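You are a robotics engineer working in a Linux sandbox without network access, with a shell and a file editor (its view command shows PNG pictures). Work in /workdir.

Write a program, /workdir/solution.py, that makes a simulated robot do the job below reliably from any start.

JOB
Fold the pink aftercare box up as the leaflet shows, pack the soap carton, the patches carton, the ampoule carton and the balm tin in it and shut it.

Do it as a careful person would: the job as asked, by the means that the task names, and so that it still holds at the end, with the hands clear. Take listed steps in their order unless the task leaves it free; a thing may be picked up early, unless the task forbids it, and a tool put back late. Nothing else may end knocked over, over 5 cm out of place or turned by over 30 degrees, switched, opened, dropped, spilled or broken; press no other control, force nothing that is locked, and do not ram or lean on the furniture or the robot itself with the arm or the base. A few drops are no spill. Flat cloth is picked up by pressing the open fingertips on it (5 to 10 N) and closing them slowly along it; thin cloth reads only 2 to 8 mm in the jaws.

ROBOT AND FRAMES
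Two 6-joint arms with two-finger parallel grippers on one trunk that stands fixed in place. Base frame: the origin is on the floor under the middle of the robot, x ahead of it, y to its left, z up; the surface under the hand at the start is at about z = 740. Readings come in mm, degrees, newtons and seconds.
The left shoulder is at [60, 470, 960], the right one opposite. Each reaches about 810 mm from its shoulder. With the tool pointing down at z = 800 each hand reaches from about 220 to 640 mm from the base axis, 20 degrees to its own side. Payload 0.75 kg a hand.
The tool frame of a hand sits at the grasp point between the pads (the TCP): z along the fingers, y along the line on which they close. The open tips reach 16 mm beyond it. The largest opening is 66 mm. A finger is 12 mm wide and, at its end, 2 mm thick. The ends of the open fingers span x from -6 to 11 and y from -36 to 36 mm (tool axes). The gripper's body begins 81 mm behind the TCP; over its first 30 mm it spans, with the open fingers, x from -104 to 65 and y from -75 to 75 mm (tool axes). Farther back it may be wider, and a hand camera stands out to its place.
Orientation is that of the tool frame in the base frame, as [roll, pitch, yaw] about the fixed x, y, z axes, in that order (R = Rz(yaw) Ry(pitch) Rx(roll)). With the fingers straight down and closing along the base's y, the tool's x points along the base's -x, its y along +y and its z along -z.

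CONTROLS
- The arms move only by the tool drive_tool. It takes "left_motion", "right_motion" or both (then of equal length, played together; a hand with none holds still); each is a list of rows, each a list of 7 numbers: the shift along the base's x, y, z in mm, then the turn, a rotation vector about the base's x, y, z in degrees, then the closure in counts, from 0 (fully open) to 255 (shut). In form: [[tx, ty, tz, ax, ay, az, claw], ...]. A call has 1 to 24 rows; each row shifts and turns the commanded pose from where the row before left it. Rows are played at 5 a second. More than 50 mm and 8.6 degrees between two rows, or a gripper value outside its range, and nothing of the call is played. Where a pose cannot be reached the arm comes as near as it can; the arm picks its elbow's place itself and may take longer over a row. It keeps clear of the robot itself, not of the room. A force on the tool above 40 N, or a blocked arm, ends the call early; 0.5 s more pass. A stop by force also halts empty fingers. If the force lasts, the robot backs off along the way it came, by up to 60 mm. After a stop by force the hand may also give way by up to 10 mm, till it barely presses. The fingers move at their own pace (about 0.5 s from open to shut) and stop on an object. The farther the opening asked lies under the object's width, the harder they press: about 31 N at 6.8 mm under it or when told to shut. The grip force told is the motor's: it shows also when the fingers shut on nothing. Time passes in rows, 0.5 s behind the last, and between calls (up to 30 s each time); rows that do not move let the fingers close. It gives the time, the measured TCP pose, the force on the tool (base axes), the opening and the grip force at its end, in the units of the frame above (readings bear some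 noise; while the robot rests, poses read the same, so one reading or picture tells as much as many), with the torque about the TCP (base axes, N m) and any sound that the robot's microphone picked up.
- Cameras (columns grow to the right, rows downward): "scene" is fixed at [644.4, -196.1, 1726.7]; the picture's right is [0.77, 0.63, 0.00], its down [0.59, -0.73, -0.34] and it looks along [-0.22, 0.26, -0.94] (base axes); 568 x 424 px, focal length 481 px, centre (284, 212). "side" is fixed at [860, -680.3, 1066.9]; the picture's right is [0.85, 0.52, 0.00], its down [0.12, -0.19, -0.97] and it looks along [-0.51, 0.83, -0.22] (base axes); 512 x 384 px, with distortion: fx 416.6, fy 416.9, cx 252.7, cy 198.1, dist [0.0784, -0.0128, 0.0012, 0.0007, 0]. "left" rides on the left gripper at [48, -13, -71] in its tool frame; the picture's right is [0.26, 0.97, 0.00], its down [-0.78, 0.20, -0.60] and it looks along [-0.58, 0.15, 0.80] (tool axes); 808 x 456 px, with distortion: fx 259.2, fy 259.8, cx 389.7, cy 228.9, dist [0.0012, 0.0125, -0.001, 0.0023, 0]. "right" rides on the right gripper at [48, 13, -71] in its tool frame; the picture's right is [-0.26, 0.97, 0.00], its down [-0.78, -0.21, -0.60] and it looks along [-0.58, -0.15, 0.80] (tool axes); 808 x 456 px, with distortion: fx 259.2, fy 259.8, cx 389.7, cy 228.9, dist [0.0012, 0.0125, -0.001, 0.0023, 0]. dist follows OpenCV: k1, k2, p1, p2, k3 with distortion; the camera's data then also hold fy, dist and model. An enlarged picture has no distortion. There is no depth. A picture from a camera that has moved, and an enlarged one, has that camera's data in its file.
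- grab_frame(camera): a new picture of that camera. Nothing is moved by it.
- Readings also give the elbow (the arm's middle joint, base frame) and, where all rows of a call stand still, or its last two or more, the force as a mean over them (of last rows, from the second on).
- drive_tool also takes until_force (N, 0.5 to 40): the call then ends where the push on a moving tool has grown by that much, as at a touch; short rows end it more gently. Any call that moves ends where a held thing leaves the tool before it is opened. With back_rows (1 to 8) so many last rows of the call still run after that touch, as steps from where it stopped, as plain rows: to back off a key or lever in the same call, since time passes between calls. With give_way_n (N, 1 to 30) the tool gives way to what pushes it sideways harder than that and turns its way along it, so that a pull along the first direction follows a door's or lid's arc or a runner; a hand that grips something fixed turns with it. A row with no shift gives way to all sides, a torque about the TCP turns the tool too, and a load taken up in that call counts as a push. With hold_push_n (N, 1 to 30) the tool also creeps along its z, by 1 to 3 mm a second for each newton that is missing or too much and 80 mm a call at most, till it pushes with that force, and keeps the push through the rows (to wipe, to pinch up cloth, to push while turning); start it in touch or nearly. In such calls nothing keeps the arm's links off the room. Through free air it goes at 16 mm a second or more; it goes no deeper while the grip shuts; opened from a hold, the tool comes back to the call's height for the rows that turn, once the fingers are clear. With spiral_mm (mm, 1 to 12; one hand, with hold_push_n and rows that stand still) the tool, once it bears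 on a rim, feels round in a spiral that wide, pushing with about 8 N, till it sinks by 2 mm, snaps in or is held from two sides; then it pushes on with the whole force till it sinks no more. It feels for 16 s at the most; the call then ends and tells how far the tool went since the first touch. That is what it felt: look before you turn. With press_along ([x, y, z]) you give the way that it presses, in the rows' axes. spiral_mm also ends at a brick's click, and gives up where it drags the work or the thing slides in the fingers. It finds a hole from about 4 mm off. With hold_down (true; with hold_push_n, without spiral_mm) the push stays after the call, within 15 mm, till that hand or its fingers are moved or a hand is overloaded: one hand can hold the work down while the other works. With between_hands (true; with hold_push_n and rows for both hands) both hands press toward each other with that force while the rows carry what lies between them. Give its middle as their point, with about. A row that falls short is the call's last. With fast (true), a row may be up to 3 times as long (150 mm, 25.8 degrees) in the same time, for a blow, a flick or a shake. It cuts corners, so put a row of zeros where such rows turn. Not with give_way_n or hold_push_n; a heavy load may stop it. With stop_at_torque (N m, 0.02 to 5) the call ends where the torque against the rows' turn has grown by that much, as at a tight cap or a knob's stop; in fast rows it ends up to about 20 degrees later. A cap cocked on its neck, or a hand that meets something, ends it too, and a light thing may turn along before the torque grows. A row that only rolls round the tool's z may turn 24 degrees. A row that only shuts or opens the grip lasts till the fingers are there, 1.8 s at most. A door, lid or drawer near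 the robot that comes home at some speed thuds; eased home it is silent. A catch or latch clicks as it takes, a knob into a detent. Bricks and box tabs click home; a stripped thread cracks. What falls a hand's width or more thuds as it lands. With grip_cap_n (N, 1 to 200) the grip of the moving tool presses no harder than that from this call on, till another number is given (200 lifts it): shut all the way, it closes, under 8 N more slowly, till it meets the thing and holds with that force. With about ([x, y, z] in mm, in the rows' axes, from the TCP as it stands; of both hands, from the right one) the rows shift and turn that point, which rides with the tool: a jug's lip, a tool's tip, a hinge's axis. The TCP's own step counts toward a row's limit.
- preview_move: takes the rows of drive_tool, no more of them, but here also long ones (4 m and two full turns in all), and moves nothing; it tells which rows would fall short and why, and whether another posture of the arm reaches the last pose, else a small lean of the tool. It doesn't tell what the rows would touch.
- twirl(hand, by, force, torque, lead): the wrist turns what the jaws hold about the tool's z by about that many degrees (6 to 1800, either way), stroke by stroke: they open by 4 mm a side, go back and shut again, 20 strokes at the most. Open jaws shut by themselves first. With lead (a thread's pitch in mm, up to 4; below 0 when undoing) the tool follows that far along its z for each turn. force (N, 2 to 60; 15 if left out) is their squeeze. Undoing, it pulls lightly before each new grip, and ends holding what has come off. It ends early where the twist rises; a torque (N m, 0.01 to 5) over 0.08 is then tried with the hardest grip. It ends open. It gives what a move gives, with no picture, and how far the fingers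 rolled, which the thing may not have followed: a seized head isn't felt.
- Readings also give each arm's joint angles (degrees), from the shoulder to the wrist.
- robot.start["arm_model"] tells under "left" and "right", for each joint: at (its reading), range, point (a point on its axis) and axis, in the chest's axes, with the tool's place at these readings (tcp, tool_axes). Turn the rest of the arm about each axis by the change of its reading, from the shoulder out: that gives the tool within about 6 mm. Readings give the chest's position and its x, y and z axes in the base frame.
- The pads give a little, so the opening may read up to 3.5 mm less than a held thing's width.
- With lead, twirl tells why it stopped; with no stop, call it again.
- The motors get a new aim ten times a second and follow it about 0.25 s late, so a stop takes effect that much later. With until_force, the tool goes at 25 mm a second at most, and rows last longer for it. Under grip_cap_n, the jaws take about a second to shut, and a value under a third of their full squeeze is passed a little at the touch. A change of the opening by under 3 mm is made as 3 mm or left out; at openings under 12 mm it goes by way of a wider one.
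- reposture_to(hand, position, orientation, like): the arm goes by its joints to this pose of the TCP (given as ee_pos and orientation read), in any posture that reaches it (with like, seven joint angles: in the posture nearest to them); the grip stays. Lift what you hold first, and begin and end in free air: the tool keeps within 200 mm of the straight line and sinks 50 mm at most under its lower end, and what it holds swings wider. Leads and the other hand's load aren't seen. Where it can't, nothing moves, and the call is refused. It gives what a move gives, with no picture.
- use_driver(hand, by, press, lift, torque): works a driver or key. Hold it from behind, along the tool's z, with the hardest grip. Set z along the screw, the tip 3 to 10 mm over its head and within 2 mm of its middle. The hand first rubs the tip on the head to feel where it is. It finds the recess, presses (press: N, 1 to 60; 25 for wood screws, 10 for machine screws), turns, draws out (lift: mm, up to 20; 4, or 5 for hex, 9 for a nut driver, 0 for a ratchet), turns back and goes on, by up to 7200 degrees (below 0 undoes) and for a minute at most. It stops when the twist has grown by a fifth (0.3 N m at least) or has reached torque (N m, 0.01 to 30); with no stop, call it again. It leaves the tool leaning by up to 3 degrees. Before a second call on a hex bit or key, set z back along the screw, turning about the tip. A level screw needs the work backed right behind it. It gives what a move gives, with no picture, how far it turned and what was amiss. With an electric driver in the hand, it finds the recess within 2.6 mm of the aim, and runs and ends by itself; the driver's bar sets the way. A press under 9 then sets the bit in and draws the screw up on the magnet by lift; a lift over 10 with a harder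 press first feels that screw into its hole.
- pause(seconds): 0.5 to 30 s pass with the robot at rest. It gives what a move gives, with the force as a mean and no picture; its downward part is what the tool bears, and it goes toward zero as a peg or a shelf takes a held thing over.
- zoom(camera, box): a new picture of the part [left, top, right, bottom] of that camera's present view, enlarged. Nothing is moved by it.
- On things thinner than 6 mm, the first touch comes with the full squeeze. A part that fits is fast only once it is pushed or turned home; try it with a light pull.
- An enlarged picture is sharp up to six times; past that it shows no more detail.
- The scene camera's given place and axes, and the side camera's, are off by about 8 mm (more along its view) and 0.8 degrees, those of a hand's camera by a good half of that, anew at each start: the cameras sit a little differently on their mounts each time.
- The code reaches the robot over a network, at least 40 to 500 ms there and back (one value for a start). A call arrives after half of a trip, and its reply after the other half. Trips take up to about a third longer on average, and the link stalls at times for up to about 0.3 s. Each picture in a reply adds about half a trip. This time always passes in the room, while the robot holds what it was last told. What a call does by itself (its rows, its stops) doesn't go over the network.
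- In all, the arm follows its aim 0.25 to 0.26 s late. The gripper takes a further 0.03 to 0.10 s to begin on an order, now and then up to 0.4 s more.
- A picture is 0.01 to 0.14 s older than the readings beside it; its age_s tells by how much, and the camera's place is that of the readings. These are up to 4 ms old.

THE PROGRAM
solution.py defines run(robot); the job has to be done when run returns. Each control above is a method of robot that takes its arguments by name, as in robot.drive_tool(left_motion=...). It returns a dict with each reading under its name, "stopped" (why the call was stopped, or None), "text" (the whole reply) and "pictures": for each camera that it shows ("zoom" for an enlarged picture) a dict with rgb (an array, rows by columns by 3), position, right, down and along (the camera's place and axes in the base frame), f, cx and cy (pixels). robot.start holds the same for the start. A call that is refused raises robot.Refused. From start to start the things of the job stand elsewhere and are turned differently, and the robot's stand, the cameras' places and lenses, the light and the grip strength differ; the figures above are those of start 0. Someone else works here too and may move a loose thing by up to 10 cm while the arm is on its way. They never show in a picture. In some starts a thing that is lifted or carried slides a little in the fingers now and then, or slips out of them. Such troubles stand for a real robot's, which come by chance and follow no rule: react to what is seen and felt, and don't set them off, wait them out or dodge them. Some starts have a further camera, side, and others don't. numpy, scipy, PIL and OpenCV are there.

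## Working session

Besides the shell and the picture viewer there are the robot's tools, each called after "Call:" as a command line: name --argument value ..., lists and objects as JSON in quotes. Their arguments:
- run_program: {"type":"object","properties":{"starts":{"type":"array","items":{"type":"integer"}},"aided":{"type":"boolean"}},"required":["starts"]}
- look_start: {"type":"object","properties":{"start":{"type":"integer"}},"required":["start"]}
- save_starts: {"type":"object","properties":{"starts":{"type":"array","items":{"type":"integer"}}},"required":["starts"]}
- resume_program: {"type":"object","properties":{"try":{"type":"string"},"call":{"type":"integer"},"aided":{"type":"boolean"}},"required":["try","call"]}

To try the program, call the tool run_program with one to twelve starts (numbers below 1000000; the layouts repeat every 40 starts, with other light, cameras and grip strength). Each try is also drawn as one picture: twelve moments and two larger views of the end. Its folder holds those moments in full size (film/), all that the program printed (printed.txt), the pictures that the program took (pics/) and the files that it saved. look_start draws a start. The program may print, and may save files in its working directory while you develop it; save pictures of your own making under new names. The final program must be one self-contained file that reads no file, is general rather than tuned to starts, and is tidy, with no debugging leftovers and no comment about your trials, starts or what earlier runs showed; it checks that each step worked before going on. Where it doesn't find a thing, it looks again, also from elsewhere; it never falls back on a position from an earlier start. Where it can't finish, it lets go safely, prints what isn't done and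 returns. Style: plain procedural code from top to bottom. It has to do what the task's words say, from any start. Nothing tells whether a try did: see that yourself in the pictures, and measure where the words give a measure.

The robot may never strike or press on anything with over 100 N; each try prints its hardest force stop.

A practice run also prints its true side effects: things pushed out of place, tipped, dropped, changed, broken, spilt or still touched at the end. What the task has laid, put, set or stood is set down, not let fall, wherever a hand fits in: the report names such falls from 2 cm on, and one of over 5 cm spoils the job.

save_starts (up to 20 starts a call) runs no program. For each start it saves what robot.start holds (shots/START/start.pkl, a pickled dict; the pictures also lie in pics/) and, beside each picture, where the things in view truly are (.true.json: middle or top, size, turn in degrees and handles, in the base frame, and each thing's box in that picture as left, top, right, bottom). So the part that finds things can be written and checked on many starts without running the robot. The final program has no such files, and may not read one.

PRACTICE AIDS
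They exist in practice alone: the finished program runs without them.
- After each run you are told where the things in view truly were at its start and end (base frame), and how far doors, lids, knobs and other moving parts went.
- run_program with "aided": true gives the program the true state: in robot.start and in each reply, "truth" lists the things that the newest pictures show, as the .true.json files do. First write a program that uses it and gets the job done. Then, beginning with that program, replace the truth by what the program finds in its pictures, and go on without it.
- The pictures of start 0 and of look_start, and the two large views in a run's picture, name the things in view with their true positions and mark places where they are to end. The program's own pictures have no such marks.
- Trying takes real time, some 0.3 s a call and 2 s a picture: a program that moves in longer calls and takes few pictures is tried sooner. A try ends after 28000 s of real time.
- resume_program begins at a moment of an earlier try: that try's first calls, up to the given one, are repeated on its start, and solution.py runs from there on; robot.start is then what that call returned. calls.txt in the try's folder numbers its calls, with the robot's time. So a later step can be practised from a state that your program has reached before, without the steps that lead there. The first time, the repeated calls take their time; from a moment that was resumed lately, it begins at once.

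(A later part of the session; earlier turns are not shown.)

```bash
cd /workdir && cat prog/d_looking.py prog/e_flat.py
```

```text
# ---------------------------------------------------------------- looking with the hands

# The finger on the tool's +y side, with y counted from half the opening: three straight stretches
# of its outline as the hand's camera sees it (both ends, and the way out), and its bulk.
FINGER_OUTLINE = [((9.2, 2.5, 14), (13.2, 11.1, -6), (1, 0.3, 0.3)),
                  ((6.9, -0.5, 16), (1.1, -0.5, 16), (0, -1, 0.3)),
                  ((-1.9, -0.2, 13), (-16.7, 3.8, -29), (-0.5, -1, 0))]
FINGER_BULK = np.array([(8.8, -0.5, 16), (-0.8, -0.5, 16), (8.8, 1.6, 16), (18, 22, -30), (-17, 4, -30),
                        (-23, 5.5, -47), (-23, 26, -47), (24, 26, -47)])


def hand_view(hand):
    """A new picture from this hand's camera, with the fingers taken out of it."""
    picture = state['robot'].grab_frame(camera=hand)['pictures'][hand]
    p, R = chain(arms[hand]['model'], true_joints(hand))[:2]
    R_mount, t_mount = arms[hand]['mount']
    view = make_view(picture, R @ R_mount, p + R @ t_mount)
    mask = np.zeros(view['open'].shape, np.uint8)
    for finger in (1, -1):
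        points = (FINGER_BULK + (0, reading(hand, 'gripper_width') / 2, 0)) * (1, finger, 1)
        pixels = to_pixels(view, (points - t_mount) @ R_mount)[0]
        cv2.fillConvexPoly(mask, cv2.convexHull(np.round(pixels).astype(np.int32)), 1)
    hide(view, mask)
    view['clear'] = 1.0 - cv2.dilate(mask, np.ones((5, 5), np.uint8))
    return view


def fit_mount(hand, view):
    """Finds how the camera sits on the hand from the outline of the open fingers."""
    points, along, outward = [], [], []
    for finger in (1, -1):
        for a, b, out in FINGER_OUTLINE:
            line = (np.linspace(a, b, 11) + (0, OPEN / 2, 0)) * (1, finger, 1)
            points += list(line)
            along += [unit(line[1] - line[0])] * len(line)
            outward += [np.multiply(out, (1, finger, 1))] * len(line)
    points, along, outward = np.array(points), np.array(along), np.array(outward)
    R0, t0 = arms[hand]['mount']
    normals = edge_normals(view, (points - t0) @ R0, along @ R0, outward @ R0)[2]
    shifts = np.mgrid[-16:17:2, -16:17:2, -16:17:2].reshape(3, -1).T
    pixels = to_pixels(view, (points - t0 - shifts[:, None]) @ R0)[0]
    light = np.log(view['light'] + 20)
    contrast = np.clip(sample(light, pixels + 4 * normals) - sample(light, pixels - 4 * normals), -1, 0.8)
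    change = np.r_[shifts[contrast.sum(1).argmax()], np.zeros(3)]
    stiffness = 1 / np.array([5, 5, 5, 0.3, 0.3, 0.3]) ** 2
    for reach in (7, 4, 3, 3):
        R, t = rotation(np.radians(change[3:])) @ R0, t0 + change[:3]
        pixels, _, normals = edge_normals(view, (points - t) @ R, along @ R, outward @ R)
        offset, rise = find_steps(-view['light'], np.ones_like(light), pixels, normals, reach)
        gradient = normal_gradient(view, (points - t) @ R, normals) @ R.T
        J = -np.c_[gradient, np.radians(np.cross(points - t, gradient))]
        step, _, miss = robust_step(J, offset, 1.0 * (rise > 25), reach, stiffness, change)
        change += step
    if np.mean((rise > 25) & (np.abs(miss) < 1)) < 0.8:
        return False
    arms[hand]['mount'] = rotation(np.radians(change[3:])) @ R0, t0 + change[:3]
    return True


def facing_pose(hand, target, distance, forward, sideways, roll):
    """The pose whose camera has this point in the clear, at that distance.

    The fingers lean away from the shoulder and to the left by these angles, and are rolled about their line.
    """
    outward = unit((target - SHOULDER[hand]) * (1, 1, 0))
    z = np.array([outward, np.cross(UP, outward), UP]).T @ lean(forward, sideways)
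    R = tool_axes(z, turned(UP, roll) @ -outward)
    eye = target - distance * R @ unit((-0.28, 0, 1))
    return Pose(eye - R @ (48, 0, -71), R, OPEN, np.zeros(6), 0)


def weigh_in(hand, fit, still):
    """Refines the estimate by one sighting of the box, which must lie flat on the table.

    still says that the box has not been touched since the last look. Returns whether the sighting made sense.
    """
    R, t = fit['box']
    if not still:
        forget(PLACE, (30, 30, 15))
    box = state['box'] if still else flat_frame(t[0], t[1], yaw_of(R))
    p, _, J, _ = chain(arms[hand]['model'], true_joints(hand))
    H = np.zeros((6, 27))
    H[:, OFFSETS[hand]] = H[:, NUDGES[hand]] = np.vstack([np.radians(J[:3] + np.cross(J[3:].T, t - p).T), J[3:]])
    H[[0, 1, 5], PLACE] = -np.eye(3)
    miss = np.r_[t - box[1], np.degrees(rotation_vector(R @ box[0].T))]
    axes = np.kron(np.eye(2), R)
    noise = 0.25 * axes @ fit['covariance'] @ axes.T + np.diag([0.1] * 3 + [0.005] * 3)
    trust = np.linalg.inv(H @ state['covariance'] @ H.T + noise)
    if miss @ trust @ miss > 60:
        return still and weigh_in(hand, fit, False)
    gain = state['covariance'] @ H.T @ trust
    state['estimate'][PLACE] = *box[1][:2], yaw_of(box[0])
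    state['estimate'] -= gain @ miss
    state['covariance'] -= gain @ H @ state['covariance']
    state['box'] = flat_frame(*state['estimate'][PLACE])
    return True


def creases_for(name, angle, share=0.92):
    """The creases' angles when a panel has been folded till it stays at this angle.

    The inner wall hangs on two creases, which share the angle. A side that is folded far bends its ears back.
    """
    if name == 'inner wall':
        return {'wall top': share * angle, name: (1 - share) * angle}
    if name.endswith('side'):
        return {name: angle} | {name.replace('side', f'{end} ear'): min(0, 1.3 * (77 - angle)) for end in ('front', 'back')}
    return {name: angle}


def fold_of(name):
    return state['angles'][name] + state['angles']['wall top'] * (name == 'inner wall')


def around(name, span):
    """Guesses at how far a panel is folded, this much to either side of what was last known."""
    angle = fold_of(name)
    return [creases_for(name, guess, share) for guess in np.arange(max(min(0, angle), angle - span), angle + span + 1, 10)
            for share in ((0.92, 0.55) if name == 'inner wall' else (1,))]


def see_box(view, guesses, shift, turn, sway):
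    """Searches the view for the box, and fits it from each guess at its doubtful creases."""
    angles = state['angles']
    doubtful = [name for name in angles if any(name in guess for guess in guesses)]
    box = search_box(view, state['box'], angles, shift, turn, doubtful) if shift else state['box']
    spreads = {name: 2.0 if abs(angles[name]) > 3 else 0.7 for name in angles} | dict.fromkeys(doubtful, 6.0)
    fits = [fit_box(view, box, angles | guess, spreads, sway) for guess in [{}, *guesses]]
    return max(fits, key=lambda fit: fit['score'])


def look(hand, guesses=(), still=False):
    """Finds the box and the doubtful creases with this hand's camera. Returns whether it did."""
    state['guesses'] = guesses or state['guesses']
    wait(0.5)
    view = hand_view(hand)
    sway = (3.0, 1.0) if state['calibrated'] else (12.0, 4.0)
    for shift, turn in ((12, 5), (0, 0), (125, 45)):
        fit = see_box(view, guesses, shift, turn, sway)
        if fit['found'] >= 30 and fit['share'] > 0.7 and fit['sure'] < 5 and weigh_in(hand, fit, still):
            state['angles'] = fit['angles']
            return True
    return False


# distance, forward lean, sideways lean and roll for looks from afar
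FAR_VIEWS = {'left': [(340, 0, 0, -20), (260, 0, 30, -70), (340, 20, -30, -70), (280, 0, 15, 20), (300, 20, -30, -35)],
             'right': [(260, 20, 0, 35), (340, 35, 30, 35), (300, 30, -15, 0), (260, 35, 15, -20)]}


def far_views(hand):
    """Takes the hand to each of its views from afar that it can reach."""
    for view in FAR_VIEWS[hand]:
        target = state['box'][1] + state['box'][0] @ ((0, 30, 0) if hand == 'left' else (20, -20, 0))
        target = facing_pose(hand, target, *view)
        if within_reach(hand, target):
            travel(hand, target)
            yield


def find_box(hand, guesses=()):
    """Looks for the box from afar, from one place after another."""
    rise(hand, 150)
    if not any(look(hand, guesses) for _ in far_views(hand)):
        raise Trouble('the box is not to be seen')


def box_shift(frame):
    """How far the box lies from this frame, in mm; a degree of turn counts as 2 mm."""
    return max(np.linalg.norm(state['box'][1] - frame[1]), 2 * abs(yaw_of(frame[0].T @ state['box'][0])))


def approach(hand, hover, guesses=(), still=False):
    """Takes the hand to hover(), a pose over the box, and looks, till the box lies where it was thought."""
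    for _ in range(4):
        before = state['box']
        travel(hand, hover())
        if not look(hand, guesses, still):
            find_box(hand, guesses)
        elif box_shift(before) < 20:
            return
    raise Trouble('the box is not to be seen from near')


def calibrate():
    """Finds the blank, how each camera sits on its hand, and the offsets of the joints."""
    state.update(box=flat_frame(340, 125, -45), calibrated=False)
    for hand in HANDS:
        mounted, seen = False, 0
        for _ in far_views(hand):
            wait(0.5)
            mounted = mounted or fit_mount(hand, hand_view(hand))
            seen += mounted and look(hand, still=seen > 0 or hand == 'right')
        park(hand)
        if seen < 2:
            raise Trouble(f'the {hand} camera does not find the blank')
        forget(OFFSETS[hand], np.zeros(6))
    state['calibrated'] = True


# ---------------------------------------------------------------- sliding the blank

def in_base(frame, point):
    return frame[1] + frame[0] @ point


def drag_forces(spots, goal, press):
    """The sideways force at each spot that overcomes the friction under the two pressed panels."""
    now = state['box']
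    corners = np.array([(x, y, 0) for x in (-85, 85) for y in (-66, 66, 118, 240)], float)
    way = np.array([in_base(goal, corner) - in_base(now, corner) for corner in corners]) @ now[0]
    friction = 0.1 * press * way / (np.linalg.norm(way, axis=1)[:, None] + 1)
    lever = (spots['left'] - spots['right']) * (1, 1, 0)
    torque = np.cross(corners - (spots['left'] + spots['right']) / 2, friction).sum(0)[2]
    couple = torque * np.cross(UP, lever) / (lever @ lever)
    return {'left': friction.sum(0) / 2 + couple, 'right': friction.sum(0) / 2 - couple}


def slide_blank(goal, press=11):
    """Both hands press on flat panels and drag the blank toward this frame."""
    now = state['box']
    near = [np.array(spot) for spot in ((40, -95, CARD), (40, -30, CARD), (55, 25, CARD))]
    if state['angles']['right front ear'] > 20:
        near = [np.array(spot) for spot in ((20, -10, CARD), (35, 30, CARD))]
    clear = [spot for spot in near if in_base(now, spot)[0] > 285 and in_base(goal, spot)[0] > 285]
    spots = {'left': np.array((-30, 200, CARD)), 'right': (clear or near[::-1])[0]}
    forces = drag_forces(spots, goal, press)

    def at(hand, frame, up=0, push=(0, 0, 0)):
        return reaching_pose(hand, in_base(frame, spots[hand]) + UP * up, push=frame[0] @ push)

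    for hand in HANDS:
        rise(hand, 90)
    approach('left', lambda: at('left', state['box'], 130)._replace(width=OPEN))
    if box_shift(now) > 20:
        return
    now = state['box']
    travel('right', at('right', now, 90))
    go(**{hand: [at(hand, now, 80), at(hand, now, 12)] for hand in HANDS})
    go(25, **{hand: [at(hand, now), at(hand, now, push=-press * UP)] for hand in HANDS})
    start, end = (np.r_[frame[1][:2], yaw_of(frame[0])] for frame in (now, goal))
    frames = [flat_frame(*place) for place in np.linspace(start, end, int(box_shift(goal) / 6) + 3)]
    play({hand: [command for frame in frames[:1] * 2 + frames + frames[-1:] * 2
                 for command in commands_for(hand, [at(hand, frame, push=forces[hand] - press * UP)], 200, rows=1)]
          for hand in HANDS})
    state['box'] = goal
    go(**{hand: [at(hand, goal, push=-4 * UP), at(hand, goal), at(hand, goal, 90)] for hand in HANDS})


def arrange(x, y, yaw, leeway=12):
    """Slides the blank till it lies about here."""
    goal = flat_frame(x, y, yaw)
    if box_shift(goal) < leeway:
        return
    for _ in range(6):
        slide_blank(goal)
        approach('left', lambda: reaching_pose('left', in_base(state['box'], (-30, 200, 130)), OPEN))
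        if box_shift(goal) < min(leeway, 10):
            return park('right')
    raise Trouble('the blank does not slide into place')


# ---------------------------------------------------------------- folding a panel that lies flat

# How the left hand takes each panel: the point on its crease, the panel's length, which way the
# tool's x runs along the crease, the hand's lean along the crease, and how hard it presses.
PINCHES = {'left side': ((-86.5, 35), 49.7, -1, 0, 21), 'right side': ((86.5, 0), 49.7, 1, 8, 26),
           'inner wall': ((0, -121.5), 51.5, -1, 0, 20), 'flap': ((0, 240.7), 43.2, 1, 0, 21),
           'right wing': ((82.2, 194), 41.8, 1, 8, 26), 'left wing': ((-82.2, 194), 41.8, 1, 0, 21)}


def pinch_axes(name):
    """The way out from the crease, the hand's axes when upright, and which finger is the inner one."""
    _, _, x_sign, along_lean, _ = PINCHES[name]
    outward = np.array([*PANELS[name][2], 0.0])
    R = tool_axes(-UP, x_sign * np.cross(UP, outward))
    return outward, R @ turned((0, 1, 0), along_lean), -int(np.sign(R[:, 1] @ outward))


def pinch_pose(name, inset, tilt, width, press=0, up=0, squeeze=0):
    """The inner fingertip stands this far inside the crease; the tilt about it raises the outer one."""
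    outward, R, inner = pinch_axes(name)
    R = turned(CREASE_AXIS[name], tilt) @ R
    tip = np.array([*PINCHES[name][0], CARD + up]) - inset * outward
    return pose(tip, R[:, 2], R[:, 0], width, inner, -press * UP, squeeze)


def pinch_width(angle, tilt, inset, length):
    """The opening at which the outer finger just touches the panel."""
    edge = np.array([length * cosd(angle) + 1.2 * sind(angle) + inset, length * sind(angle) - 1.2 * cosd(angle) - 1.3])
    height = edge @ (-sind(tilt), cosd(tilt))
    width = edge @ (cosd(tilt), sind(tilt)) - 0.105 * height
    if height > 0:
        width = max(width, (inset * sind(angle) + 1.2 + 1.3 * cosd(angle)) / sind(angle - tilt))
    return width


def level_tilt(name, inset, width):
    """Feels the tilt at which the inner tip stands on the card and the outer one on the table."""
    inner = pinch_axes(name)[2]
    go(left=[pinch_pose(name, inset - out, 3, width, up=up) for up, out in ((70, 9), (40, 9), (8, 0))])
    go(20, left=[pinch_pose(name, inset, 3, width, press) for press in (0, 12)])
    on_card = tip_now('left', inner)[2]
    lag = tip_now('left', -inner)[2] - on_card - width * sind(3)
    go(20, left=[pinch_pose(name, inset, -2.3, width, 12), pinch_pose(name, inset, -7, width, 12, up=5.3)])
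    on_table = tip_now('left', -inner)[2]
    lag += on_table - tip_now('left', inner)[2] + width * sind(7)
    return np.degrees((on_table - on_card - lag / 2) / width) - 0.5


def end_pinch(name, inset, tilt):
    aim = arms['left']['aim']
    go(40, left=[aim._replace(load=aim.load / 2), pinch_pose(name, inset, tilt, OPEN, 8),
                 pinch_pose(name, inset, tilt, OPEN, up=8), pinch_pose(name, inset, 5, OPEN, up=8)])
    go(left=pinch_pose(name, inset, 3, OPEN, up=80))
    resync('left')


def catch_edge(name, inset):
    """Holds the blank down with one tip, and lifts the flat panel by its cut edge with the other."""
    _, length, _, _, press = PINCHES[name]
    span = length + inset
    width = min(65, span + 6)
    tilt = level_tilt(name, inset, width) + 0.4
    go(20, left=pinch_pose(name, inset, tilt, width, press))
    go(100, cap=8, left=[pinch_pose(name, inset, tilt + more, span, press, squeeze=SHUT)
                         for more in (0, 0, *np.linspace(0, 3.5, 7))])
    go(100, left=pinch_pose(name, inset, 48, span - 3, 16, squeeze=SHUT))
    if reading('left', 'gripper_width') > span - 20:
        wait(4)
    caught = reading('left', 'gripper_width') > span - 20
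    end_pinch(name, inset, 48)
    state['angles'].update(creases_for(name, 26.0 if caught else 4.0))
    return caught


def stroke_plan(angle, goal, inset, length):
    """Panel angle, hand tilt and opening along a stroke that keeps the outer finger under the panel."""
    height = length * sind(angle - 2) - inset * sind(2)
    top = min(44, np.degrees(np.arcsin(min(1, 0.65 * length / inset))))
    touch = inset * sind(top)
    plan = []
    for now in np.linspace(angle, goal, int(max(0, goal - angle) / 9) + 2):
        least = max(min(height, 22), height - 0.6 * (now - angle))
        tilt = max([2] + [tilt for tilt in np.arange(2, top, 0.5)
                          if length * sind(now - tilt) - inset * sind(tilt) >= least or now - tilt > 90])
        if now > 90 + top:
            tilt = min(tilt, 1 + np.degrees(np.arctan2(touch * sind(now) - 1.2 * cosd(now) - 1.3,
                                                       inset + touch * cosd(now) + 1.2 * sind(now))))
        plan.append((now, tilt, pinch_width(now, tilt, inset, length)))
    return plan


def bend_panel(name, inset, goal):
    """Holds the blank down with one tip, and bends the raised panel on by tilting and shutting the hand."""
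    _, length, _, _, press = PINCHES[name]
    angle, felt = fold_of(name), inset
    go(80, left=[pinch_pose(name, inset, 4, OPEN, up=up) for up in (70, 8)])
    go(25, left=[pinch_pose(name, inset, 4, OPEN), pinch_pose(name, inset, 2, OPEN, press)])
    width = min(65, pinch_width(angle, 2, inset, length))
    if angle < 50:
        go(35, cap=8, left=[pinch_pose(name, inset, 2, width, press, squeeze=8)] * 4)
        extra = reading('left', 'gripper_width') - width
        felt += extra if extra > -5.5 and angle < 40 else 0
    plan = stroke_plan(angle + 8 * (angle >= 40), goal, felt, length)
    while len(plan) > 1:
        part = [step for step in plan[1:] if step[2] > plan[0][2] - 9] or plan[1:2]
        squeeze = 5 if part[0][0] - part[0][1] < 52 else 1
        go(60, cap=8 if part[0][0] < 105 else 11,
           left=[pinch_pose(name, inset, tilt, width, press, squeeze=squeeze) for _, tilt, width in part])
        plan = plan[len(part):]
        reached, tilt, width = plan[0]
        if reading('left', 'gripper_width') > width + 4:
            go(60, left=pinch_pose(name, inset, tilt, reading('left', 'gripper_width'), press, squeeze=squeeze))
            break
    wait(5)
    end_pinch(name, inset, tilt)
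    state['angles'].update(creases_for(name, max(angle, 0.6 * (reached - 3))))


def look_at_panel(name, span=40):
    """Takes the left hand over a panel, to where it shows against the table, and tells whether the box was in place."""
    before = state['box']
    approach('left', lambda: pinch_pose(name, 75, 3, OPEN, up=90), around(name, span))
    return box_shift(before) < 12


def fold_flat(name, rest, place, inset=7):
    """Folds a panel up from the table till it stays at about this angle; place() puts the box right."""
    length = PINCHES[name][1]
    goal = rest / 0.6 + 3
    for _ in range(12):
        place()
        in_place = look_at_panel(name)
        angle = fold_of(name)
        if angle > rest - 5:
            return
        if not in_place:
            continue
        if angle < 12:
            catch_edge(name, inset)
        else:
            deep = min(0.72 * length if goal < 145 else length + 4, 58 - length * cosd(angle))
            bend_panel(name, deep, min(goal, 75 + 99.4 * deep / length))
    raise Trouble(f'the {name} does not stay up')


def fold_left_side():
    fold_flat('left side', 82, lambda: arrange(372, 165, -32, 16))


def fold_right_side():
    fold_flat('right side', 82, lambda: arrange(365, 158, -32, 22))
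```

```bash
cd /workdir && cat prog/f_front.py prog/g_back.py prog/z_run.py
```

```text
# ---------------------------------------------------------------- the ears

FRONT_PLACE = (369, 99, -31)   # where the box lies while its front is folded

# For each ear: its corner of the box, the hand that folds it, how that hand leans inward along x
# and along y (at the start and at the end), the height of its tip and how far it bends the ear.
EARS = {'right front ear': ((1, -1), 'right', (4, -14), (8, 20), 13, 132),
        'left front ear': ((-1, -1), 'right', (-9, -14), (3, 20), 15, 132),
        'left back ear': ((-1, 1), 'left', (4, -14), (8, 27), 12, 138),
        'right back ear': ((1, 1), 'left', (4, -14), (8, 27), 12, 138)}


def ear_pose(name, angle, push=0, up=0):
    """The outer finger lies against the ear, low down and near its end. It rises, which keeps the ear off the floor."""
    (sx, sy), _, x_leans, y_leans, height, _ = EARS[name]
    z = lean(-sx * np.interp(angle, (60, 130), x_leans), -sy * np.interp(angle, (0, 70), y_leans))
    along = np.array([-sx * sind(angle), sy * cosd(angle), 0])
    normal = np.array([sx * cosd(angle), sy * sind(angle), 0])
    bulk = np.array([(side * (5 + 0.32 * back), -sx * y, -back) for back in (0, 30) for side in (-1, 1)
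                     for y in (0.1 * back, 2 + 0.47 * back)]) @ tool_axes(z, (0, -1, 0)).T
    height += np.interp(angle, (0, 70), (0, 6))
    tip = np.array([sx * 88.5, sy * 63.3, height + up]) + 45 * along + (1.2 - (bulk @ normal).min()) * normal
    return pose(tip, z, (0, -1, 0), 30, -sx, -push * normal)


def fold_ear(name):
    """Swings an ear in till it stays across the box."""
    (sx, sy), hand, _, _, _, goal = EARS[name]
    for _ in range(4):
        approach(hand, lambda: pose((sx * 55, sy * 65 - 25, 125), lean(0, -sy * 8), (0, -1, 0), OPEN), around(name, 50))
        angle = state['angles'][name]
        if angle > 70:
            return
        start = min(angle - 15, 50)
        go(**{hand: [ear_pose(name, start, up=70), ear_pose(name, start)]})
        go(40, **{hand: [ear_pose(name, now, np.interp(now - angle, (0, 20, 70), (0, 1, 2)))
                         for now in np.linspace(angle, goal, 9)]})
        wait(5)
        go(60, **{hand: [ear_pose(name, now) for now in (110, 90, 70, 55)] + [ear_pose(name, 55, up=70)]})
        resync(hand)
        state['angles'][name] = 70.0
    raise Trouble(f'the {name} does not stay in')


def pin(spot, z):
    """The left hand holds the floor down at this spot."""
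    def at(up, press=0, width=0):
        return pose((*spot, CARD + 2 + up), z, (0, -1, 0), width, push=-press * UP)

    before = state['box']
    approach('left', lambda: at(110, width=OPEN))
    if box_shift(before) > 20:
        raise Trouble('the box has been moved')
    go(left=[at(95)] * 5 + [at(12)])
    go(25, left=[at(0), at(0, 14)])


def unpin():
    go(left=arms['left']['aim']._replace(load=np.zeros(6)))
    rise('left', 95)


def fold_front_ears():
    arrange(*FRONT_PLACE, 12)
    pin((-5, 45), lean(10, -22))
    fold_ear('right front ear')
    fold_ear('left front ear')
    park('right')
    unpin()


# ---------------------------------------------------------------- the front wall

GRIP_X = np.array([15.0, 0, 0])   # the right hand works on the front wall a little right of its middle
FRONT = ('front wall', 'wall top', 'inner wall')


def slope(angle):
    """The direction that rises from the box's y axis by this angle."""
    return np.array([0, cosd(angle), sind(angle)])


def front_point(wall, total, r):
    """The point on the inner wall's outer face, r from its crease; total is the sum of the three creases."""
    return (GRIP_X + (0, -66.5, 1.2) + 51.2 * slope(180 - wall) + 6.8 * slope(180 - (wall + total) / 2)
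            + r * slope(180 - total) + 1.2 * slope(270 - total))


def front_angles():
    return state['angles']['front wall'], sum(state['angles'][name] for name in FRONT)


def front_stage(creases, sides=76, ears=80):
    return dict(zip(FRONT, creases)) | {'left side': sides, 'right side': sides, 'left front ear': ears, 'right front ear': ears}


# how the front may stand before it is rolled in, or after it has sprung back
ROLLED_IN = front_stage((90, 84, 96), 89, 89)
FRONT_STAGES = [front_stage((wall, top, inner)) for wall in (0, 14, 27, 40, 52)
                for top, inner in ((14, 1), (32, 3), (52, 4), (45, 30), (55, 50))] + [
    front_stage((65, 55, 65)), front_stage((78, 75, 90), 85, 85), ROLLED_IN]


def look_at_front():
    approach('right', lambda: pose((15, -115, 135), lean(0, 12), (-1, 0, 0), OPEN), FRONT_STAGES)
    return front_angles()


def wall_pose(height, down=0, width=9, squeeze=0):
    """The right hand's fingers stand on either side of the doubled front wall."""
    return pose(GRIP_X + (0, -63, height), lean(0, 2), (-1, 0, 0), width, push=-down * UP, squeeze=squeeze)


def slanting_pose(tip, tilt, width, finger, push=(0, 0, 0), back=0):
    """The right hand's fingers point toward the lid, and a little to the left, which avoids the wrist's singularity."""
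    aside = np.interp(tilt, (12, 32), (0, 25))
    z = cosd(aside) * lean(0, tilt) - (sind(aside), 0, 0)
    return pose(tip - back * z, z, (-1, 0, 0), width, finger, push)


def wall_point(wall, r):
    return GRIP_X + (0, -66.5, 1.2) + r * slope(180 - wall)


def lift_front():
    """The near finger gets under the hook, close to its crease, and lifts the front wall off the table."""
    def at(wall, off=0, back=0, push=0):
        tip = wall_point(wall, 51.2) + 10 * slope(180 - wall - hook) + 1.2 * slope(270 - wall - hook) - (0, off, 0)
        return slanting_pose(tip, 50, OPEN, -1, push * slope(60 - wall), back)

    hook = fold_of('inner wall')
    travel('right', at(0, 8, 130))
    go(right=at(0, 8, 30))
    go(40, right=[at(0, 8), at(0)] + [at(wall, push=2) for wall in (8, 18, 30, 42, 54)])
    wait(3)
    go(60, right=[at(40), at(28, 4), at(20, 12, 10)])
    state['angles']['front wall'] = 28.0


def roll_front():
    """The near finger raises the front wall and backs it, while the far one rolls the inner wall in over the ears.

    The wall has to stand before the hook touches the ears, or the hook drags them inward and jams on them.
    """
    def raising(wall, width=OPEN, back=0):
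        push = np.interp(wall, (25, 90), (0, 4)) * (back == 0)
        return slanting_pose(wall_point(wall, 45) + 1.2 * slope(270 - wall), 57, width, -1, push * slope(90 - wall), back)

    def rolling(total, wall=86):
        tilt = np.interp(total, (140, 160, 180, 200, 225, 255), (48, 33, 19, 11, 6, 2))
        tip = front_point(wall, total, np.interp(total, (140, 200), (39, 36))) + slope(270 - total)
        width = ((tip - wall_point(wall, 0)) @ slope(90 - wall) + 1.2) / cosd(90 - wall - tilt)
        return slanting_pose(tip, tilt, width, 1, (0, 2, -2))

    if front_angles()[0] < 20:
        lift_front()
    else:
        travel('right', raising(front_angles()[0] - 10, back=130))
    start = front_angles()[0] - 10
    go(right=raising(start, back=22))
    go(50, right=[raising(wall) for wall in np.linspace(start, 85, 8)])
    go(35, cap=12, right=[raising(85, 50)] * 3)
    if reading('right', 'gripper_width') > 56:
        raise Trouble('the far finger has caught on the edge of the inner wall')
    insist('right', [rolling(total) for total in (145, 162, 180, 195, 210, 225, 240, 255)], 35, within=3)
    go(30, cap=10, right=[wall_pose(15, 3, squeeze=SHUT)] * 8)
    if not 4 < reading('right', 'gripper_width') < 22:
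        raise Trouble('the doubled wall is not in the hand')


def press_tabs_home(clicks):
    """While the right hand pinches the doubled wall, the left presses on its ridge till this many clicks are heard."""
    def at(height, press=0):
        return pose((-72, -62.5, height), lean(21, -10), (0, -1, 0), push=-press * UP)

    aside, pinch = pose((-110, 30, 115), lean(21, -10), (0, -1, 0)), wall_pose(15, 3, squeeze=SHUT)
    unpin()
    go(left=[aside, at(90), at(68)])
    for press in (22, 27, 31):
        go(25, left=[at(56), at(54, 5)])
        go(30, cap=28, right=[pinch] * 7)
        go(30, cap=10, right=[pinch] * 3)
        go(25, left=[at(54, share * press) for share in (0.4, 0.6, 0.8, 1) for _ in range(2)])
        wait(1)
        if state['clicks'] >= clicks:
            break
    go(30, cap=5, right=[pinch] * 3)
    wait(6)
    inside = pose(GRIP_X + (0, -43, 16), lean(0, 2), (-1, 0, 0), 40, 1)
    go(30, right=[wall_pose(15, squeeze=SHUT), inside, inside])
    wait(2)
    go(left=[at(56), at(90), aside])
    rise('right', 90)
    state['angles'].update(ROLLED_IN)


def crease_front():
    """Bends the inner wall to a hook."""
    park('right')
    fold_flat('inner wall', 55, lambda: arrange(*FRONT_PLACE, 20))


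def fold_front():
    """Raises the front wall, and rolls the hook in till its tabs hold."""
    for _ in range(4):
        wall, total = front_angles()
        if wall > 80 and total > 240:
            return
        if wall < 12 and total - wall < 42:
            crease_front()
        arrange(*FRONT_PLACE, 16)
        pin((-40, 55), lean(10, -25))
        wall, total = look_at_front()
        if wall < 12 and total - wall < 42:
            unpin()
            continue
        clicks = state['clicks'] + 2
        roll_front()
        press_tabs_home(clicks)
        look_at_front()
    raise Trouble('the front wall does not hold')


# ---------------------------------------------------------------- the back wall and the lid

def hold_front():
    """The right hand takes the box by its doubled front wall."""
    approach('right', lambda: wall_pose(130, width=OPEN))
    go(right=wall_pose(80, width=30))
    go(60, right=wall_pose(22, width=30))
    go(30, cap=14, right=[wall_pose(22, squeeze=SHUT)] * 5)
    if not 4 < reading('right', 'gripper_width') < 13:
        raise Trouble('the front wall is not in the hand')


def carry(x, y, yaw, down=12):
    """Slides the held box to this place, and holds it down there."""
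    go(30, right=wall_pose(22, squeeze=SHUT))
    state['box'] = flat_frame(x, y, yaw)
    go(40, right=[wall_pose(22, squeeze=SHUT), wall_pose(22, down, squeeze=SHUT)])


def let_front_go():
    go(30, right=wall_pose(22, squeeze=SHUT))
    go(60, right=[wall_pose(22, width=30)] * 4 + [wall_pose(85, width=30)])
    resync('right')


def shift_box(x, y, yaw, leeway):
    """Moves the box, once its front wall stands, unless it lies about here already."""
    if box_shift(flat_frame(x, y, yaw)) > leeway:
        park('left')
        hold_front()
        carry(x, y, yaw, 0)
        let_front_go()
        park('right')


def fold_back_ears():
    park('left')
    hold_front()
    carry(364, 106, -18)
    fold_ear('left back ear')
    fold_ear('right back ear')
    let_front_go()
    park('right')


def fold_wings():
    for name in ('right wing', 'left wing'):
        fold_flat(name, 88, lambda: shift_box(364, 106, -18, 25), 5)


def fold_flap():
    """The flap is creased only part of the way: its spring against the front wall keeps the lid shut."""
    fold_flat('flap', 52, lambda: shift_box(364, 106, -18, 25))


def lid_point(wall, total, r, out=0):
    """The point r along the lid and that far off its middle plane, on the outside."""
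    return np.array([0, 66.5, 1.2]) + 51 * slope(wall) + r * slope(total) + out * slope(total - 90)


def lid_angles():
    return state['angles']['back wall'], state['angles']['back wall'] + state['angles']['lid']


LID_STAGES = [{'back wall': wall, 'lid': lid} for wall, lid in (
    (0, 0), (10, 8), (18, 14), (27, 15), (35, 16), (35, 30), (45, 20), (48, 40), (52, 52), (60, 60), (75, 80), (88, 92))]


def look_at_lid(still=False):
    approach('left', lambda: pose((-40, 170, 250), lean(15, -5), (-1, 0, 0), OPEN), LID_STAGES + around('flap', 10), still)


def lift_lid():
    """The left hand lifts the lid by its flap, so far that it stays off the table."""
    def at(total, width, out=0, squeeze=0):
        way = 0.87 * total + state['angles']['flap']
        tip = lid_point(0.58 * total, total, 123.2) + (24 + out) * slope(way)
        return pose(tip, -slope(way - 0.1 * total), (-1, 0, 0), width, squeeze=squeeze)

    start = lid_angles()[1]
    travel('left', at(start, 30, 70))
    go(60, left=at(start, 30))
    go(30, cap=15, left=[at(start, 3, squeeze=SHUT)] * 2)
    go(60, left=[at(total, 3, squeeze=SHUT) for total in np.linspace(start, 66, 8)])
    wait(4)
    go(60, left=[at(total, 3, squeeze=SHUT) for total in np.linspace(66, 35, 4)])
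    go(60, left=[at(35, 30)] * 4 + [at(35, 30, 60)])
    resync('left')
    state['angles'].update({'back wall': 18.0, 'lid': 14.0})


def push_lid_up():
    """The shut fingers of the left hand get under the lid, and push it up till the back wall stands."""
    wall, start = lid_angles()

    def at(total, push=0, off=(0, 0, 0)):
        tilt = np.clip(113 - total, 22, 48)
        out = 1.2 + max(0, 38 * np.tan(np.radians(108 - tilt - total))) * (total < 100)
        across = slope(-tilt)
        tip = lid_point(np.interp(total, (start, 108), (wall, 64)), total, np.interp(total, (100, 150), (85, 92)), out)
        tip += 5 * across * np.sign(across @ slope(total - 90))
        return pose(tip + off, lean(0, -tilt), (0, -1, 0), push=push * slope(total + 90))

    behind = 45 * slope(max(start, 35) - 15) + (0, 15, 0)
    rise('left', 220)
    travel('left', at(start, off=behind + 110 * UP))
    go(left=[at(start, off=behind - 5 * UP), at(start, off=8 * slope(start - 90))])
    go(50, left=[at(total, 1.5) for total in np.linspace(start, 108, 8)])
    wait(5)
    go(60, left=[at(total) for total in (95, 80, 65, 55)] + [at(55, off=(0, 55, 20)), at(55, off=(0, 55, 120))])
    resync('left')
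    state['angles'].update({'back wall': 35.0, 'lid': 16.0})


def raise_back():
    """Creases the back wall and the lid, which then stand half open."""
    park('left')
    hold_front()
    carry(364, 106, -18)
    for _ in range(5):
        look_at_lid()
        wall, total = lid_angles()
        if wall > 27 and total > 42:
            park('left')
            carry(*PACKING_PLACE, 0)
            return let_front_go()
        lift_lid() if total < 24 else push_lid_up()
    raise Trouble('the back wall does not come up')


# ---------------------------------------------------------------- the job

TRIES = 4
STEPS = [('find the blank', calibrate),
         ('fold the left side up', fold_left_side),
         ('fold the right side up', fold_right_side),
         ('fold the front ears in', fold_front_ears),
         ('crease the inner wall', crease_front),
         ('roll the front wall in', fold_front),
         ('fold the back ears in', fold_back_ears),
         ('crease the wings', fold_wings),
         ('crease the flap', fold_flap),
         ('fold the back wall up', raise_back),
         ('find the items', find_items),
         *[(f'pack the {name}', partial(pack, name)) for name in ITEMS],
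         ('shut the lid', shut_lid)]


def let_go():
    """Eases off both hands, puts a held item back where it was taken, and lifts the hands clear of the box."""
    for hand in HANDS:
        take_stock(hand)
    go(40, **{hand: [arms[hand]['aim']] * 3 for hand in HANDS})
    name = arms['right']['holds']
    if name:
        rise('right', 90)
        travel('right', grip_pose(name, state['items'][name], 80))
        set_down(state['items'][name])
    for hand in ('right', 'left'):
        here = arms[hand]['aim']
        here = here._replace(width=min(OPEN, here.width + 20))
        go(40, **{hand: [here] * 5 + [here._replace(p=here.p - 55 * here.R[:, 2])]})
        rise(hand, 130)


def attempt(name, step):
    """Does one step; after trouble it lets go, finds the box anew and tries again."""
    for tries in range(TRIES):
        try:
            if tries and state['calibrated']:
                park('right')
                find_box('left', state['guesses'])
            step()
            return True
        except (Trouble, state['robot'].Refused) as trouble:
            print(f'Could not {name}: {trouble}')
            try:
                let_go()
            except (Trouble, state['robot'].Refused):
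                pass
    return False


def run(robot):
    start_up(robot)
    for number, (name, step) in enumerate(STEPS):
        if not attempt(name, step):
            print('Not done:', '; '.join(name for name, _ in STEPS[number:]))
            return
```

```bash
cd /workdir && cat prog/h_items.py prog/i_pack.py prog/j_shut.py
```

```text
# ---------------------------------------------------------------- seeing the items

# size; hue of the sides (logs of green over red and of blue over green); how far across the top
# has that hue too; place in the box; lean of the hand that holds it
Item = namedtuple('Item', 'size hue band place tilt')
TIN = 'balm tin'
ITEMS = {'soap carton': Item((62, 42, 20), (0.07, -0.4), 0, (-37, 26), 7),
         'patches carton': Item((66, 46, 18), (0.3, -0.02), 14, (37, 25), 7),
         'ampoule carton': Item((70, 30, 19), (-0.1, -0.17), 31, (37, -22), 0),
         TIN: Item((46, 46, 18), (-0.33, -0.78), 0, (-34, -22), 10)}
BOARD = 8.0   # the thickness of the board on which the items are laid out


def outward_at(point):
    return unit((point - SHOULDER['right']) * (1, 1, 0))


def item_frame(name, t, yaw):
    """The frame under an item's middle, its y pointing away from the right shoulder as well as its shape allows."""
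    R, outward = turned(UP, yaw), outward_at(t)
    if name == TIN:
        return np.array([np.cross(outward, UP), outward, UP]).T, t
    return (R if R[:, 1] @ outward > 0 else R @ turned(UP, 180)), t


def item_edges(name):
    """Points along the borders of an item's faces, from its middle; its rounded edges make it look a little smaller.

    For each: its place, the way into the face, the face's normal, whether the face is dark, and whether the next one is.
    """
    size, band = np.array(ITEMS[name].size) / 2 - (0.45, 0.45, 0.2), ITEMS[name].band
    up, edges = size * UP, []
    if name == TIN:
        for out in (np.array([cosd(a), sind(a), 0]) for a in range(0, 360, 15)):
            edges += [(21.8 * out - up, UP, out, True, False), (19.8 * out + up, -out, UP, False, True),
                      (22.5 * out + up, -out, UP, True, True)]
    else:
        for out in (np.array([cosd(a), sind(a), 0]) for a in range(0, 360, 90)):
            along = np.cross(UP, out)
            middle, half = out * size, np.abs(along) @ size
            for point in np.linspace(middle - (half - 4) * along, middle + (half - 4) * along, int(half / 4)):
                dark = point[1] + size[1] < band
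                edges += [(point - up, UP, out, True, False), (point + up, -UP, out, True, dark),
                          (point + up, -out, UP, dark, True)]
            edges += [(middle + end * half * along + level * up, -end * along, out, True, True)
                      for end in (1, -1) for level in (-0.4, 0.4)]
    return [np.array(column) for column in zip(*edges)]


ITEM_EDGES = {name: item_edges(name) for name in ITEMS}


def item_maps(view, name):
    """Maps of the picture: the channel in which the item's sides are darkest, blue, and how like them each pixel is."""
    red, green, blue = np.moveaxis(cv2.GaussianBlur(view['rgb'].astype(np.float32), (0, 0), 0.7) + 1, 2, 0)
    hue = cv2.GaussianBlur(np.log(np.dstack([green / red, blue / green])), (0, 0), 0.8)
    shade = blue if name == TIN else red
    bright = cv2.blur(cv2.dilate(cv2.blur(green, (5, 5)), np.ones((41, 41), np.uint8)), (31, 31))
    like = np.clip(2 - np.linalg.norm((hue - ITEMS[name].hue) * (1, 0.6), axis=2) / 0.1, 0, 1)
    dark = np.clip(((0.5 if name == 'ampoule carton' else 0.75) - shade / bright) / 0.15, 0, 1)
    return shade / bright, blue / bright, like * dark * view['clear']


def item_match(view, maps, name, poses, step, thin=1):
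    """How well the item's edges show at each pose (middle, roll, pitch, yaw), this many mm to either side of them.

    Returns the sum of the matches, the most it could be, and the part of it that has the item's colour.
    """
    shade, blue, like = maps
    point, inward, normal, dark, next_dark = (column[::thin] for column in ITEM_EDGES[name])
    turns = view['R'].T @ Rotation.from_euler('xyz', poses[:, 3:], degrees=True).as_matrix()
    point, inward, normal = ((vectors @ turns.transpose(0, 2, 1)).reshape(-1, 3) for vectors in (point, inward, normal))
    point += np.repeat((poses[:, :3] - view['t']) @ view['R'], len(dark), 0)
    dark, next_dark, distance = np.tile(dark, len(poses)), np.tile(next_dark, len(poses)), np.linalg.norm(point, axis=1)
    weight = np.clip((-(point * normal).sum(1) / distance - 0.1) / 0.15, 0, 1) * np.where(dark, 1, 0.7)
    weight *= 1 - (dark & next_dark) * np.clip((point * inward).sum(1) / distance / 0.05, 0, 1)
    use, match, coloured = weight > 0, np.zeros(len(weight)), np.zeros(len(weight))
    pixels, inside, across = edge_normals(view, point[use], np.cross(inward[use], normal[use]), inward[use])
    across *= (view['f'] / distance[use])[:, None]
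    within, beyond = pixels + step * across, pixels - step * across
    weight[use] *= inside & (sample(view['clear'], within) > 0.99) & (sample(view['clear'], beyond) > 0.99)
    darker = np.tanh((sample(shade, beyond) - sample(shade, within)) / 0.25)
    paler = np.tanh((sample(blue, within) - sample(blue, beyond)) / 0.12)
    likeness = sample(like, pixels + 1.7 * across) if step > 1 else 1
    match[use] = np.where(dark[use], darker * (0.3 + 0.7 * likeness) - 0.3 * (1 - likeness), paler)
    coloured[use] = dark[use] * darker * likeness
    return [(weight * part).reshape(len(poses), -1).sum(1) for part in (match, 1, coloured)]


def fit_item(view, name, near, span):
    """The pose, this far round a point, at which the item shows best, and how well it matches there."""
    def scores(poses, step, thin=1):
        match, most, _ = item_match(view, maps, name, poses, step, thin)
        off_level = np.abs(poses[:, 2] - level) - BOARD / 2
        return match - 0.15 * most - 0.15 * np.hypot(poses[:, 3], poses[:, 4]) - 0.1 * np.maximum(off_level, 0)

    maps, level = item_maps(view, name), TABLE + BOARD / 2 + ITEMS[name].size[2] / 2
    offsets = np.arange(-span, span + 1, 3)
    places = np.array([(near[0] + x, near[1] + y, level + 1) for x in offsets for y in offsets])
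    pixels, inside = to_pixels(view, (places - view['t']) @ view['R'])
    colour = sample(cv2.GaussianBlur(maps[2], (0, 0), view['f'] * 22 / np.linalg.norm(near - view['t'])), pixels)
    places = places[np.argsort(-colour * inside)[:900]]
    yaws = [0] if name == TIN else range(0, 360 if 0 < ITEMS[name].band < 30 else 180, 9)
    poses = np.array([(*place, 0, 0, yaw) for yaw in yaws for place in places])
    score = np.concatenate([scores(part, 2.2, 2) for part in np.array_split(poses, len(yaws))])
    # the best poses are varied at random, less and less, and the best of those kept
    random = np.random.default_rng(0)
    for spread, step in zip(np.geomspace(2, 0.3, 9), (2, 2, 1.6, 1.6, 1.3, 1.3, 0.9, 0.9, 0.9)):
        poses = np.repeat(poses[np.argsort(-score)[:12]], 40, 0)
        change = spread * random.normal(size=poses.shape) * (0.8, 0.8, 2, 1.5, 1.5, 1.5) * (random.random(poses.shape) < 0.6)
        sight = poses[:, :3] - view['t']
        change[:, :2] += change[:, 2:3] * sight[:, :2] / sight[:, 2:]
        poses = poses + change
        score = scores(poses, step)
    best = poses[np.argsort(-score)[:12]].mean(0, keepdims=True)
    return best[0], *np.ravel(item_match(view, maps, name, best, 1.5))


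def look_for(name, near, span):
    """Looks for an item this far round a point, with the right hand's camera. Returns whether it is there."""
    wait(0.5)
    view = hand_view('right')
    fit, match, most, coloured = fit_item(view, name, near, span)
    if match < max(8, 0.3 * most):
        return False
    rivals = [fit_item(view, other, fit[:3], 6) for other in ITEMS if other != name]
    if any(rival[1] + rival[3] > match + coloured for rival in rivals):
        return False
    state['items'][name] = item_frame(name, fit[:3] - UP * ITEMS[name].size[2] / 2, fit[5])
    return True


def still_there(name):
    """Looks from where the hand is whether an item lies where it was last seen, and refines its place."""
    before = state['items'][name]
    if look_for(name, before[1], 42) and np.linalg.norm((state['items'][name][1] - before[1])[:2]) < 8:
        return True
    state['items'][name] = before
    return False


# ---------------------------------------------------------------- packing

PACKING_PLACE = (318, 30, -46)
SEARCH_SPOTS = [(520, -85), (420, 0), (600, -170), (600, 20), (400, -140), (300, 90)]
# forward lean, sideways lean and roll for looks at an item
ITEM_VIEWS = [(22, 0, 0), (32, 0, 0), (6, 0, 0), (-10, 0, 0), (15, 25, 0), (15, -25, 0)]


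def item_views(point, distance):
    """Takes the right hand to each of its slanting views of this point that it can reach."""
    for view in ITEM_VIEWS:
        target = facing_pose('right', point, distance, *view)
        if within_reach('right', target):
            travel('right', target)
            yield


def see_item(name):
    """Looks at an item from near, where it was last seen."""
    return name in state['items'] and any(
        look_for(name, state['items'][name][1], 110) for _ in islice(item_views(state['items'][name][1], 190), 2))


def find_item(name):
    """Looks for an item where it was last seen, and then all round."""
    rise('right', 90)
    if see_item(name):
        return
    for x, y in SEARCH_SPOTS:
        spot = np.array([x, y, TABLE])
        if any(look_for(name, spot, 170) for _ in islice(item_views(spot, 300), 1)) and see_item(name):
            return
    raise Trouble(f'the {name} is not to be seen')


def grip_pose(name, frame, up=0, gap=0, press=0):
    """The fingers stand on either side of an item that lies at this frame, with a gap of so much in all."""
    size, tilt = ITEMS[name].size, ITEMS[name].tilt
    across = (0, -1, 0) if name == TIN else (-1, 0, 0)
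    return pose((0, 0, 8 + up), lean(0, tilt), across, min(OPEN, size[1] + gap), push=-press * UP, frame=frame)


def pick_up(name):
    """Takes an item by its long sides. Returns whether it is in the hand."""
    travel('right', grip_pose(name, state['items'][name], 50, OPEN))
    if not still_there(name):
        return False
    frame = state['items'][name]
    go(70, right=[grip_pose(name, frame, 20, 16), grip_pose(name, frame, 0, 16)])
    # a finger that has come down on something leaves the hand too high
    if chain(arms['right']['model'], true_joints('right'))[0][2] - arms['right']['aim'].p[2] < 4.5:
        go(60, cap=10, right=[grip_pose(name, frame)._replace(squeeze=SHUT)] * 5)
        if abs(reading('right', 'gripper_width') - ITEMS[name].size[1]) < 5:
            arms['right']['holds'] = name
            return True
    go(60, right=[grip_pose(name, frame, 0, 16)] * 3 + [grip_pose(name, frame, 80, 16)])
    return False


def set_down(frame):
    """Lowers the held item till it rests at this frame, and lets it go."""
    name = arms['right']['holds']
    go(60, right=grip_pose(name, frame, 8))
    go(20, right=grip_pose(name, frame, press=2))
    arms['right']['holds'] = None
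    state['items'][name] = frame
    go(40, right=[grip_pose(name, frame, gap=4)] * 4)
    go(60, right=grip_pose(name, frame, 75, 4))
    resync('right')


def rake_plan(name):
    """The way in which an item has to be pulled, square to one of its sides, and how far, to come within reach."""
    R, t = state['items'][name]
    way = min((sign * R[:, axis] for sign in (1, -1) for axis in (0, 1)), key=lambda way: way @ outward_at(t))
    for pull in range(0, 200, 5):
        if within_reach('right', grip_pose(name, (R, t + pull * way))):
            break
    return way, pull + 10 * (pull > 0)


def in_the_way(name, point, way, pull):
    """Whether something at this point would hinder pulling the item so, or gripping it afterward."""
    offset = point - state['items'][name][1]
    return abs(offset @ np.cross(UP, way)) < 68 and 0 < offset @ way < pull + 62


def move_aside(other, name, way, pull):
    """Moves the other item out of the way, to where one was taken from before."""
    free = [frame for frame in state['vacated'] if not in_the_way(name, frame[1], way, pull)
            and all(np.linalg.norm(frame[1] - t) > 70 for _, t in state['items'].values())]
    if not free or rake_plan(other)[1] > 0:
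        return False
    find_item(other)
    if pick_up(other):
        R, t = free[-1]
        goal = item_frame(other, t, yaw_of(R))
        go(60, right=[grip_pose(other, state['items'][other], 12), grip_pose(other, goal, 12)])
        set_down(goal)
    return True


def rake(name, way, pull):
    """The slanting fingers bear on the item's far upper edge, and pull it nearer."""
    (R, t), size = state['items'][name], ITEMS[name].size
    depth = 35 if name == TIN else np.abs(way @ R) @ size
    start = t + size[2] * UP - way * (depth / 2 + 11)
    reach = start - SHOULDER['right']

    def at(pulled, up=0, press=0):
        tilt = np.degrees(np.arcsin(np.clip((np.linalg.norm(reach[:2]) - pulled / 2 - 578) / 221, 0.3, 0.8)))
        tip = start + pulled * way + UP * (up - 11 / np.tan(np.radians(tilt + 18)))
        return pose(tip, sind(tilt) * outward_at(start) - cosd(tilt) * UP, way, 24, push=-press * UP, frame=BASE)

    travel('right', at(0, 50)._replace(width=OPEN))
    if not still_there(name):
        return
    go(right=at(0, 14))
    go(20, right=[at(0), at(0, press=3)])
    go(50, right=[at(pulled, press=3) for pulled in np.linspace(0, pull, 6)[1:]])
    go(40, right=[at(pull), at(pull - 6, 15)])
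    go(right=at(pull - 6, 70))
    state['items'][name] = R, t + pull * way


def place_in_box(name):
    return state['box'][0], in_base(state['box'], (*ITEMS[name].place, CARD))


def packed(name):
    """Whether the item was last seen lying on the floor of the box, clear of where the wings and the flap go."""
    R, t = state['items'][name]
    middle = (t - state['box'][1]) @ state['box'][0]
    half = np.full(2, 23) if name == TIN else np.abs(state['box'][0].T @ R)[:2, :2] @ ITEMS[name].size[:2] / 2
    return middle[2] < 5 and np.all(np.abs(middle[:2] - (0, 2)) + half < (78, 55))


def put_in_box(name):
    """Carries the held item over the wall and sets it down in its place."""
    origin = state['items'][name]
    go(80, right=grip_pose(name, origin, 72 + TABLE - origin[1][2]))
    approach('right', lambda: grip_pose(name, place_in_box(name), 72))
    go(right=grip_pose(name, place_in_box(name), 62))
    set_down(place_in_box(name))
    state['vacated'].append(origin)


def bring_nearer(name):
    """Pulls an item toward the robot, unless another has to be moved out of its way first."""
    way, pull = rake_plan(name)
    hindering = [other for other, (_, t) in state['items'].items() if other != name and in_the_way(name, t, way, pull)]
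    if not any(move_aside(other, name, way, pull) for other in hindering):
        rake(name, way, pull)


def pack(name):
    """Puts one item in the box, and pulls it nearer first if it lies beyond the reach of an upright hand."""
    for _ in range(12):
        shift_box(*PACKING_PLACE, 25)
        find_item(name)
        if packed(name):
            return
        try:
            if rake_plan(name)[1] > 0:
                bring_nearer(name)
            elif pick_up(name):
                put_in_box(name)
                if still_there(name) and packed(name):
                    return
        except Slip as slip:
            print(f'Trying again: {slip}')
    raise Trouble(f'the {name} does not get into the box')


def find_items():
    park('left')
    for name in ITEMS:
        find_item(name)


# ---------------------------------------------------------------- shutting the lid

SHUTTING_PLACE = (365, 85, -42)
SHUT_LID = {'back wall': 88.0, 'lid': 92.0, 'flap': 87.0, 'left wing': 90.0, 'right wing': 90.0,
            'left back ear': 90.0, 'right back ear': 90.0}


def corner_pose(total, wall=90, push=0, off=(0, 0, 0)):
    """The left hand's front finger lies on the lid, and its rear one comes to stand behind the back wall."""
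    tilt = np.interp(total, (50, 100, 143, 160, 180), (40, 46, 51, 41, 28))
    r = np.interp(total, (95, 135), (85, 48))
    out = 2.5 + max(0, (123 - r) * np.tan(np.radians(115 - tilt - total))) * (total < 100)
    width = min(OPEN, (68.5 - lid_point(90, max(total, 137), 48, 2.5)[1]) / cosd(tilt))
    return pose(lid_point(wall, total, r, out) + off, lean(0, -tilt), (-1, 0, 0), width, -1, push * slope(total + 90))


def front_pose(y, z):
    return pose((0, y, z), lean(0, 30), (0, -1, 0), 24)


def tuck_pose(total, flap, out=0, r=30, push=0):
    """The right hand's tips lie against the flap, r from its crease."""
    inward = slope(total + flap + 90)
    tip = lid_point(90, total, 123.2) + r * slope(total + flap) - (1.2 + out) * inward
    tip -= 5 * slope(30) * np.clip(inward @ slope(30) / 0.3, -1, 1)
    return pose(tip, lean(0, 30), (0, -1, 0), 24, push=push * inward)


def swing_lid_over():
    """The right hand keeps the box from sliding while the left pushes the lid over, and holds it there."""
    wall, start = lid_angles()
    rise('left', 220)
    travel('left', corner_pose(start, wall, off=(0, 32, 100)))
    travel('right', front_pose(-95, 100))
    go(right=front_pose(-90, 34))
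    go(30, right=front_pose(-73, 34))
    go(left=[corner_pose(start, wall, off=(0, 32, 5)), corner_pose(start, wall, off=8 * slope(start - 90))])
    go(50, left=[corner_pose(total, np.interp(total, (start, 110, 130), (wall, 78, 90)), 1.5)
                 for total in (start, 60, 70, 80, 90, 100, 110, 120, 130, 137, 143) if total >= start])


def tuck_flap():
    """The right hand bends the flap and guides it in behind the front wall; the left then presses the lid home."""
    flap = state['angles']['flap']
    go(right=[front_pose(-115, 50), tuck_pose(143, flap, 30, 70), tuck_pose(143, flap, 20)])
    go(40, right=[tuck_pose(143, now, push=max(0, now - flap) / 12) for now in np.linspace(flap, 100, 5)])
    stages = [(150, 148, 104, 30), (156, 153, 108, 30), (161, 158, 109, 30), (165, 162, 106, 28), (169, 166, 102, 22)]
    play({'left': commands_for('left', [corner_pose(total, push=4) for total, _, _, _ in stages], 200, rows=2),
          'right': commands_for('right', [tuck_pose(total, now, r=r, push=5) for _, total, now, r in stages], 200, rows=2)})
    go(60, right=[tuck_pose(166, 102, 15, 22), tuck_pose(166, 102, 50, 0)])
    go(30, left=[corner_pose(total, push=5) for total in (172, 176, 180)] + [corner_pose(182, push=12)])
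    wait(4)
    go(30, left=[corner_pose(180), corner_pose(180, off=(0, 5, 30))])
    go(left=corner_pose(180, off=(0, 5, 150)))
    state['angles'].update(SHUT_LID)


def shut_lid():
    for _ in range(4):
        shift_box(*SHUTTING_PLACE, 15)
        approach('right', lambda: front_pose(-110, 130)._replace(width=OPEN))
        park('right')
        look_at_lid(still=True)
        swing_lid_over()
        tuck_flap()
        park('right')
        wait(5)
        look_at_lid()
        if lid_angles()[1] > 172:
            return park('left')
    raise Trouble('the lid does not stay shut')
```

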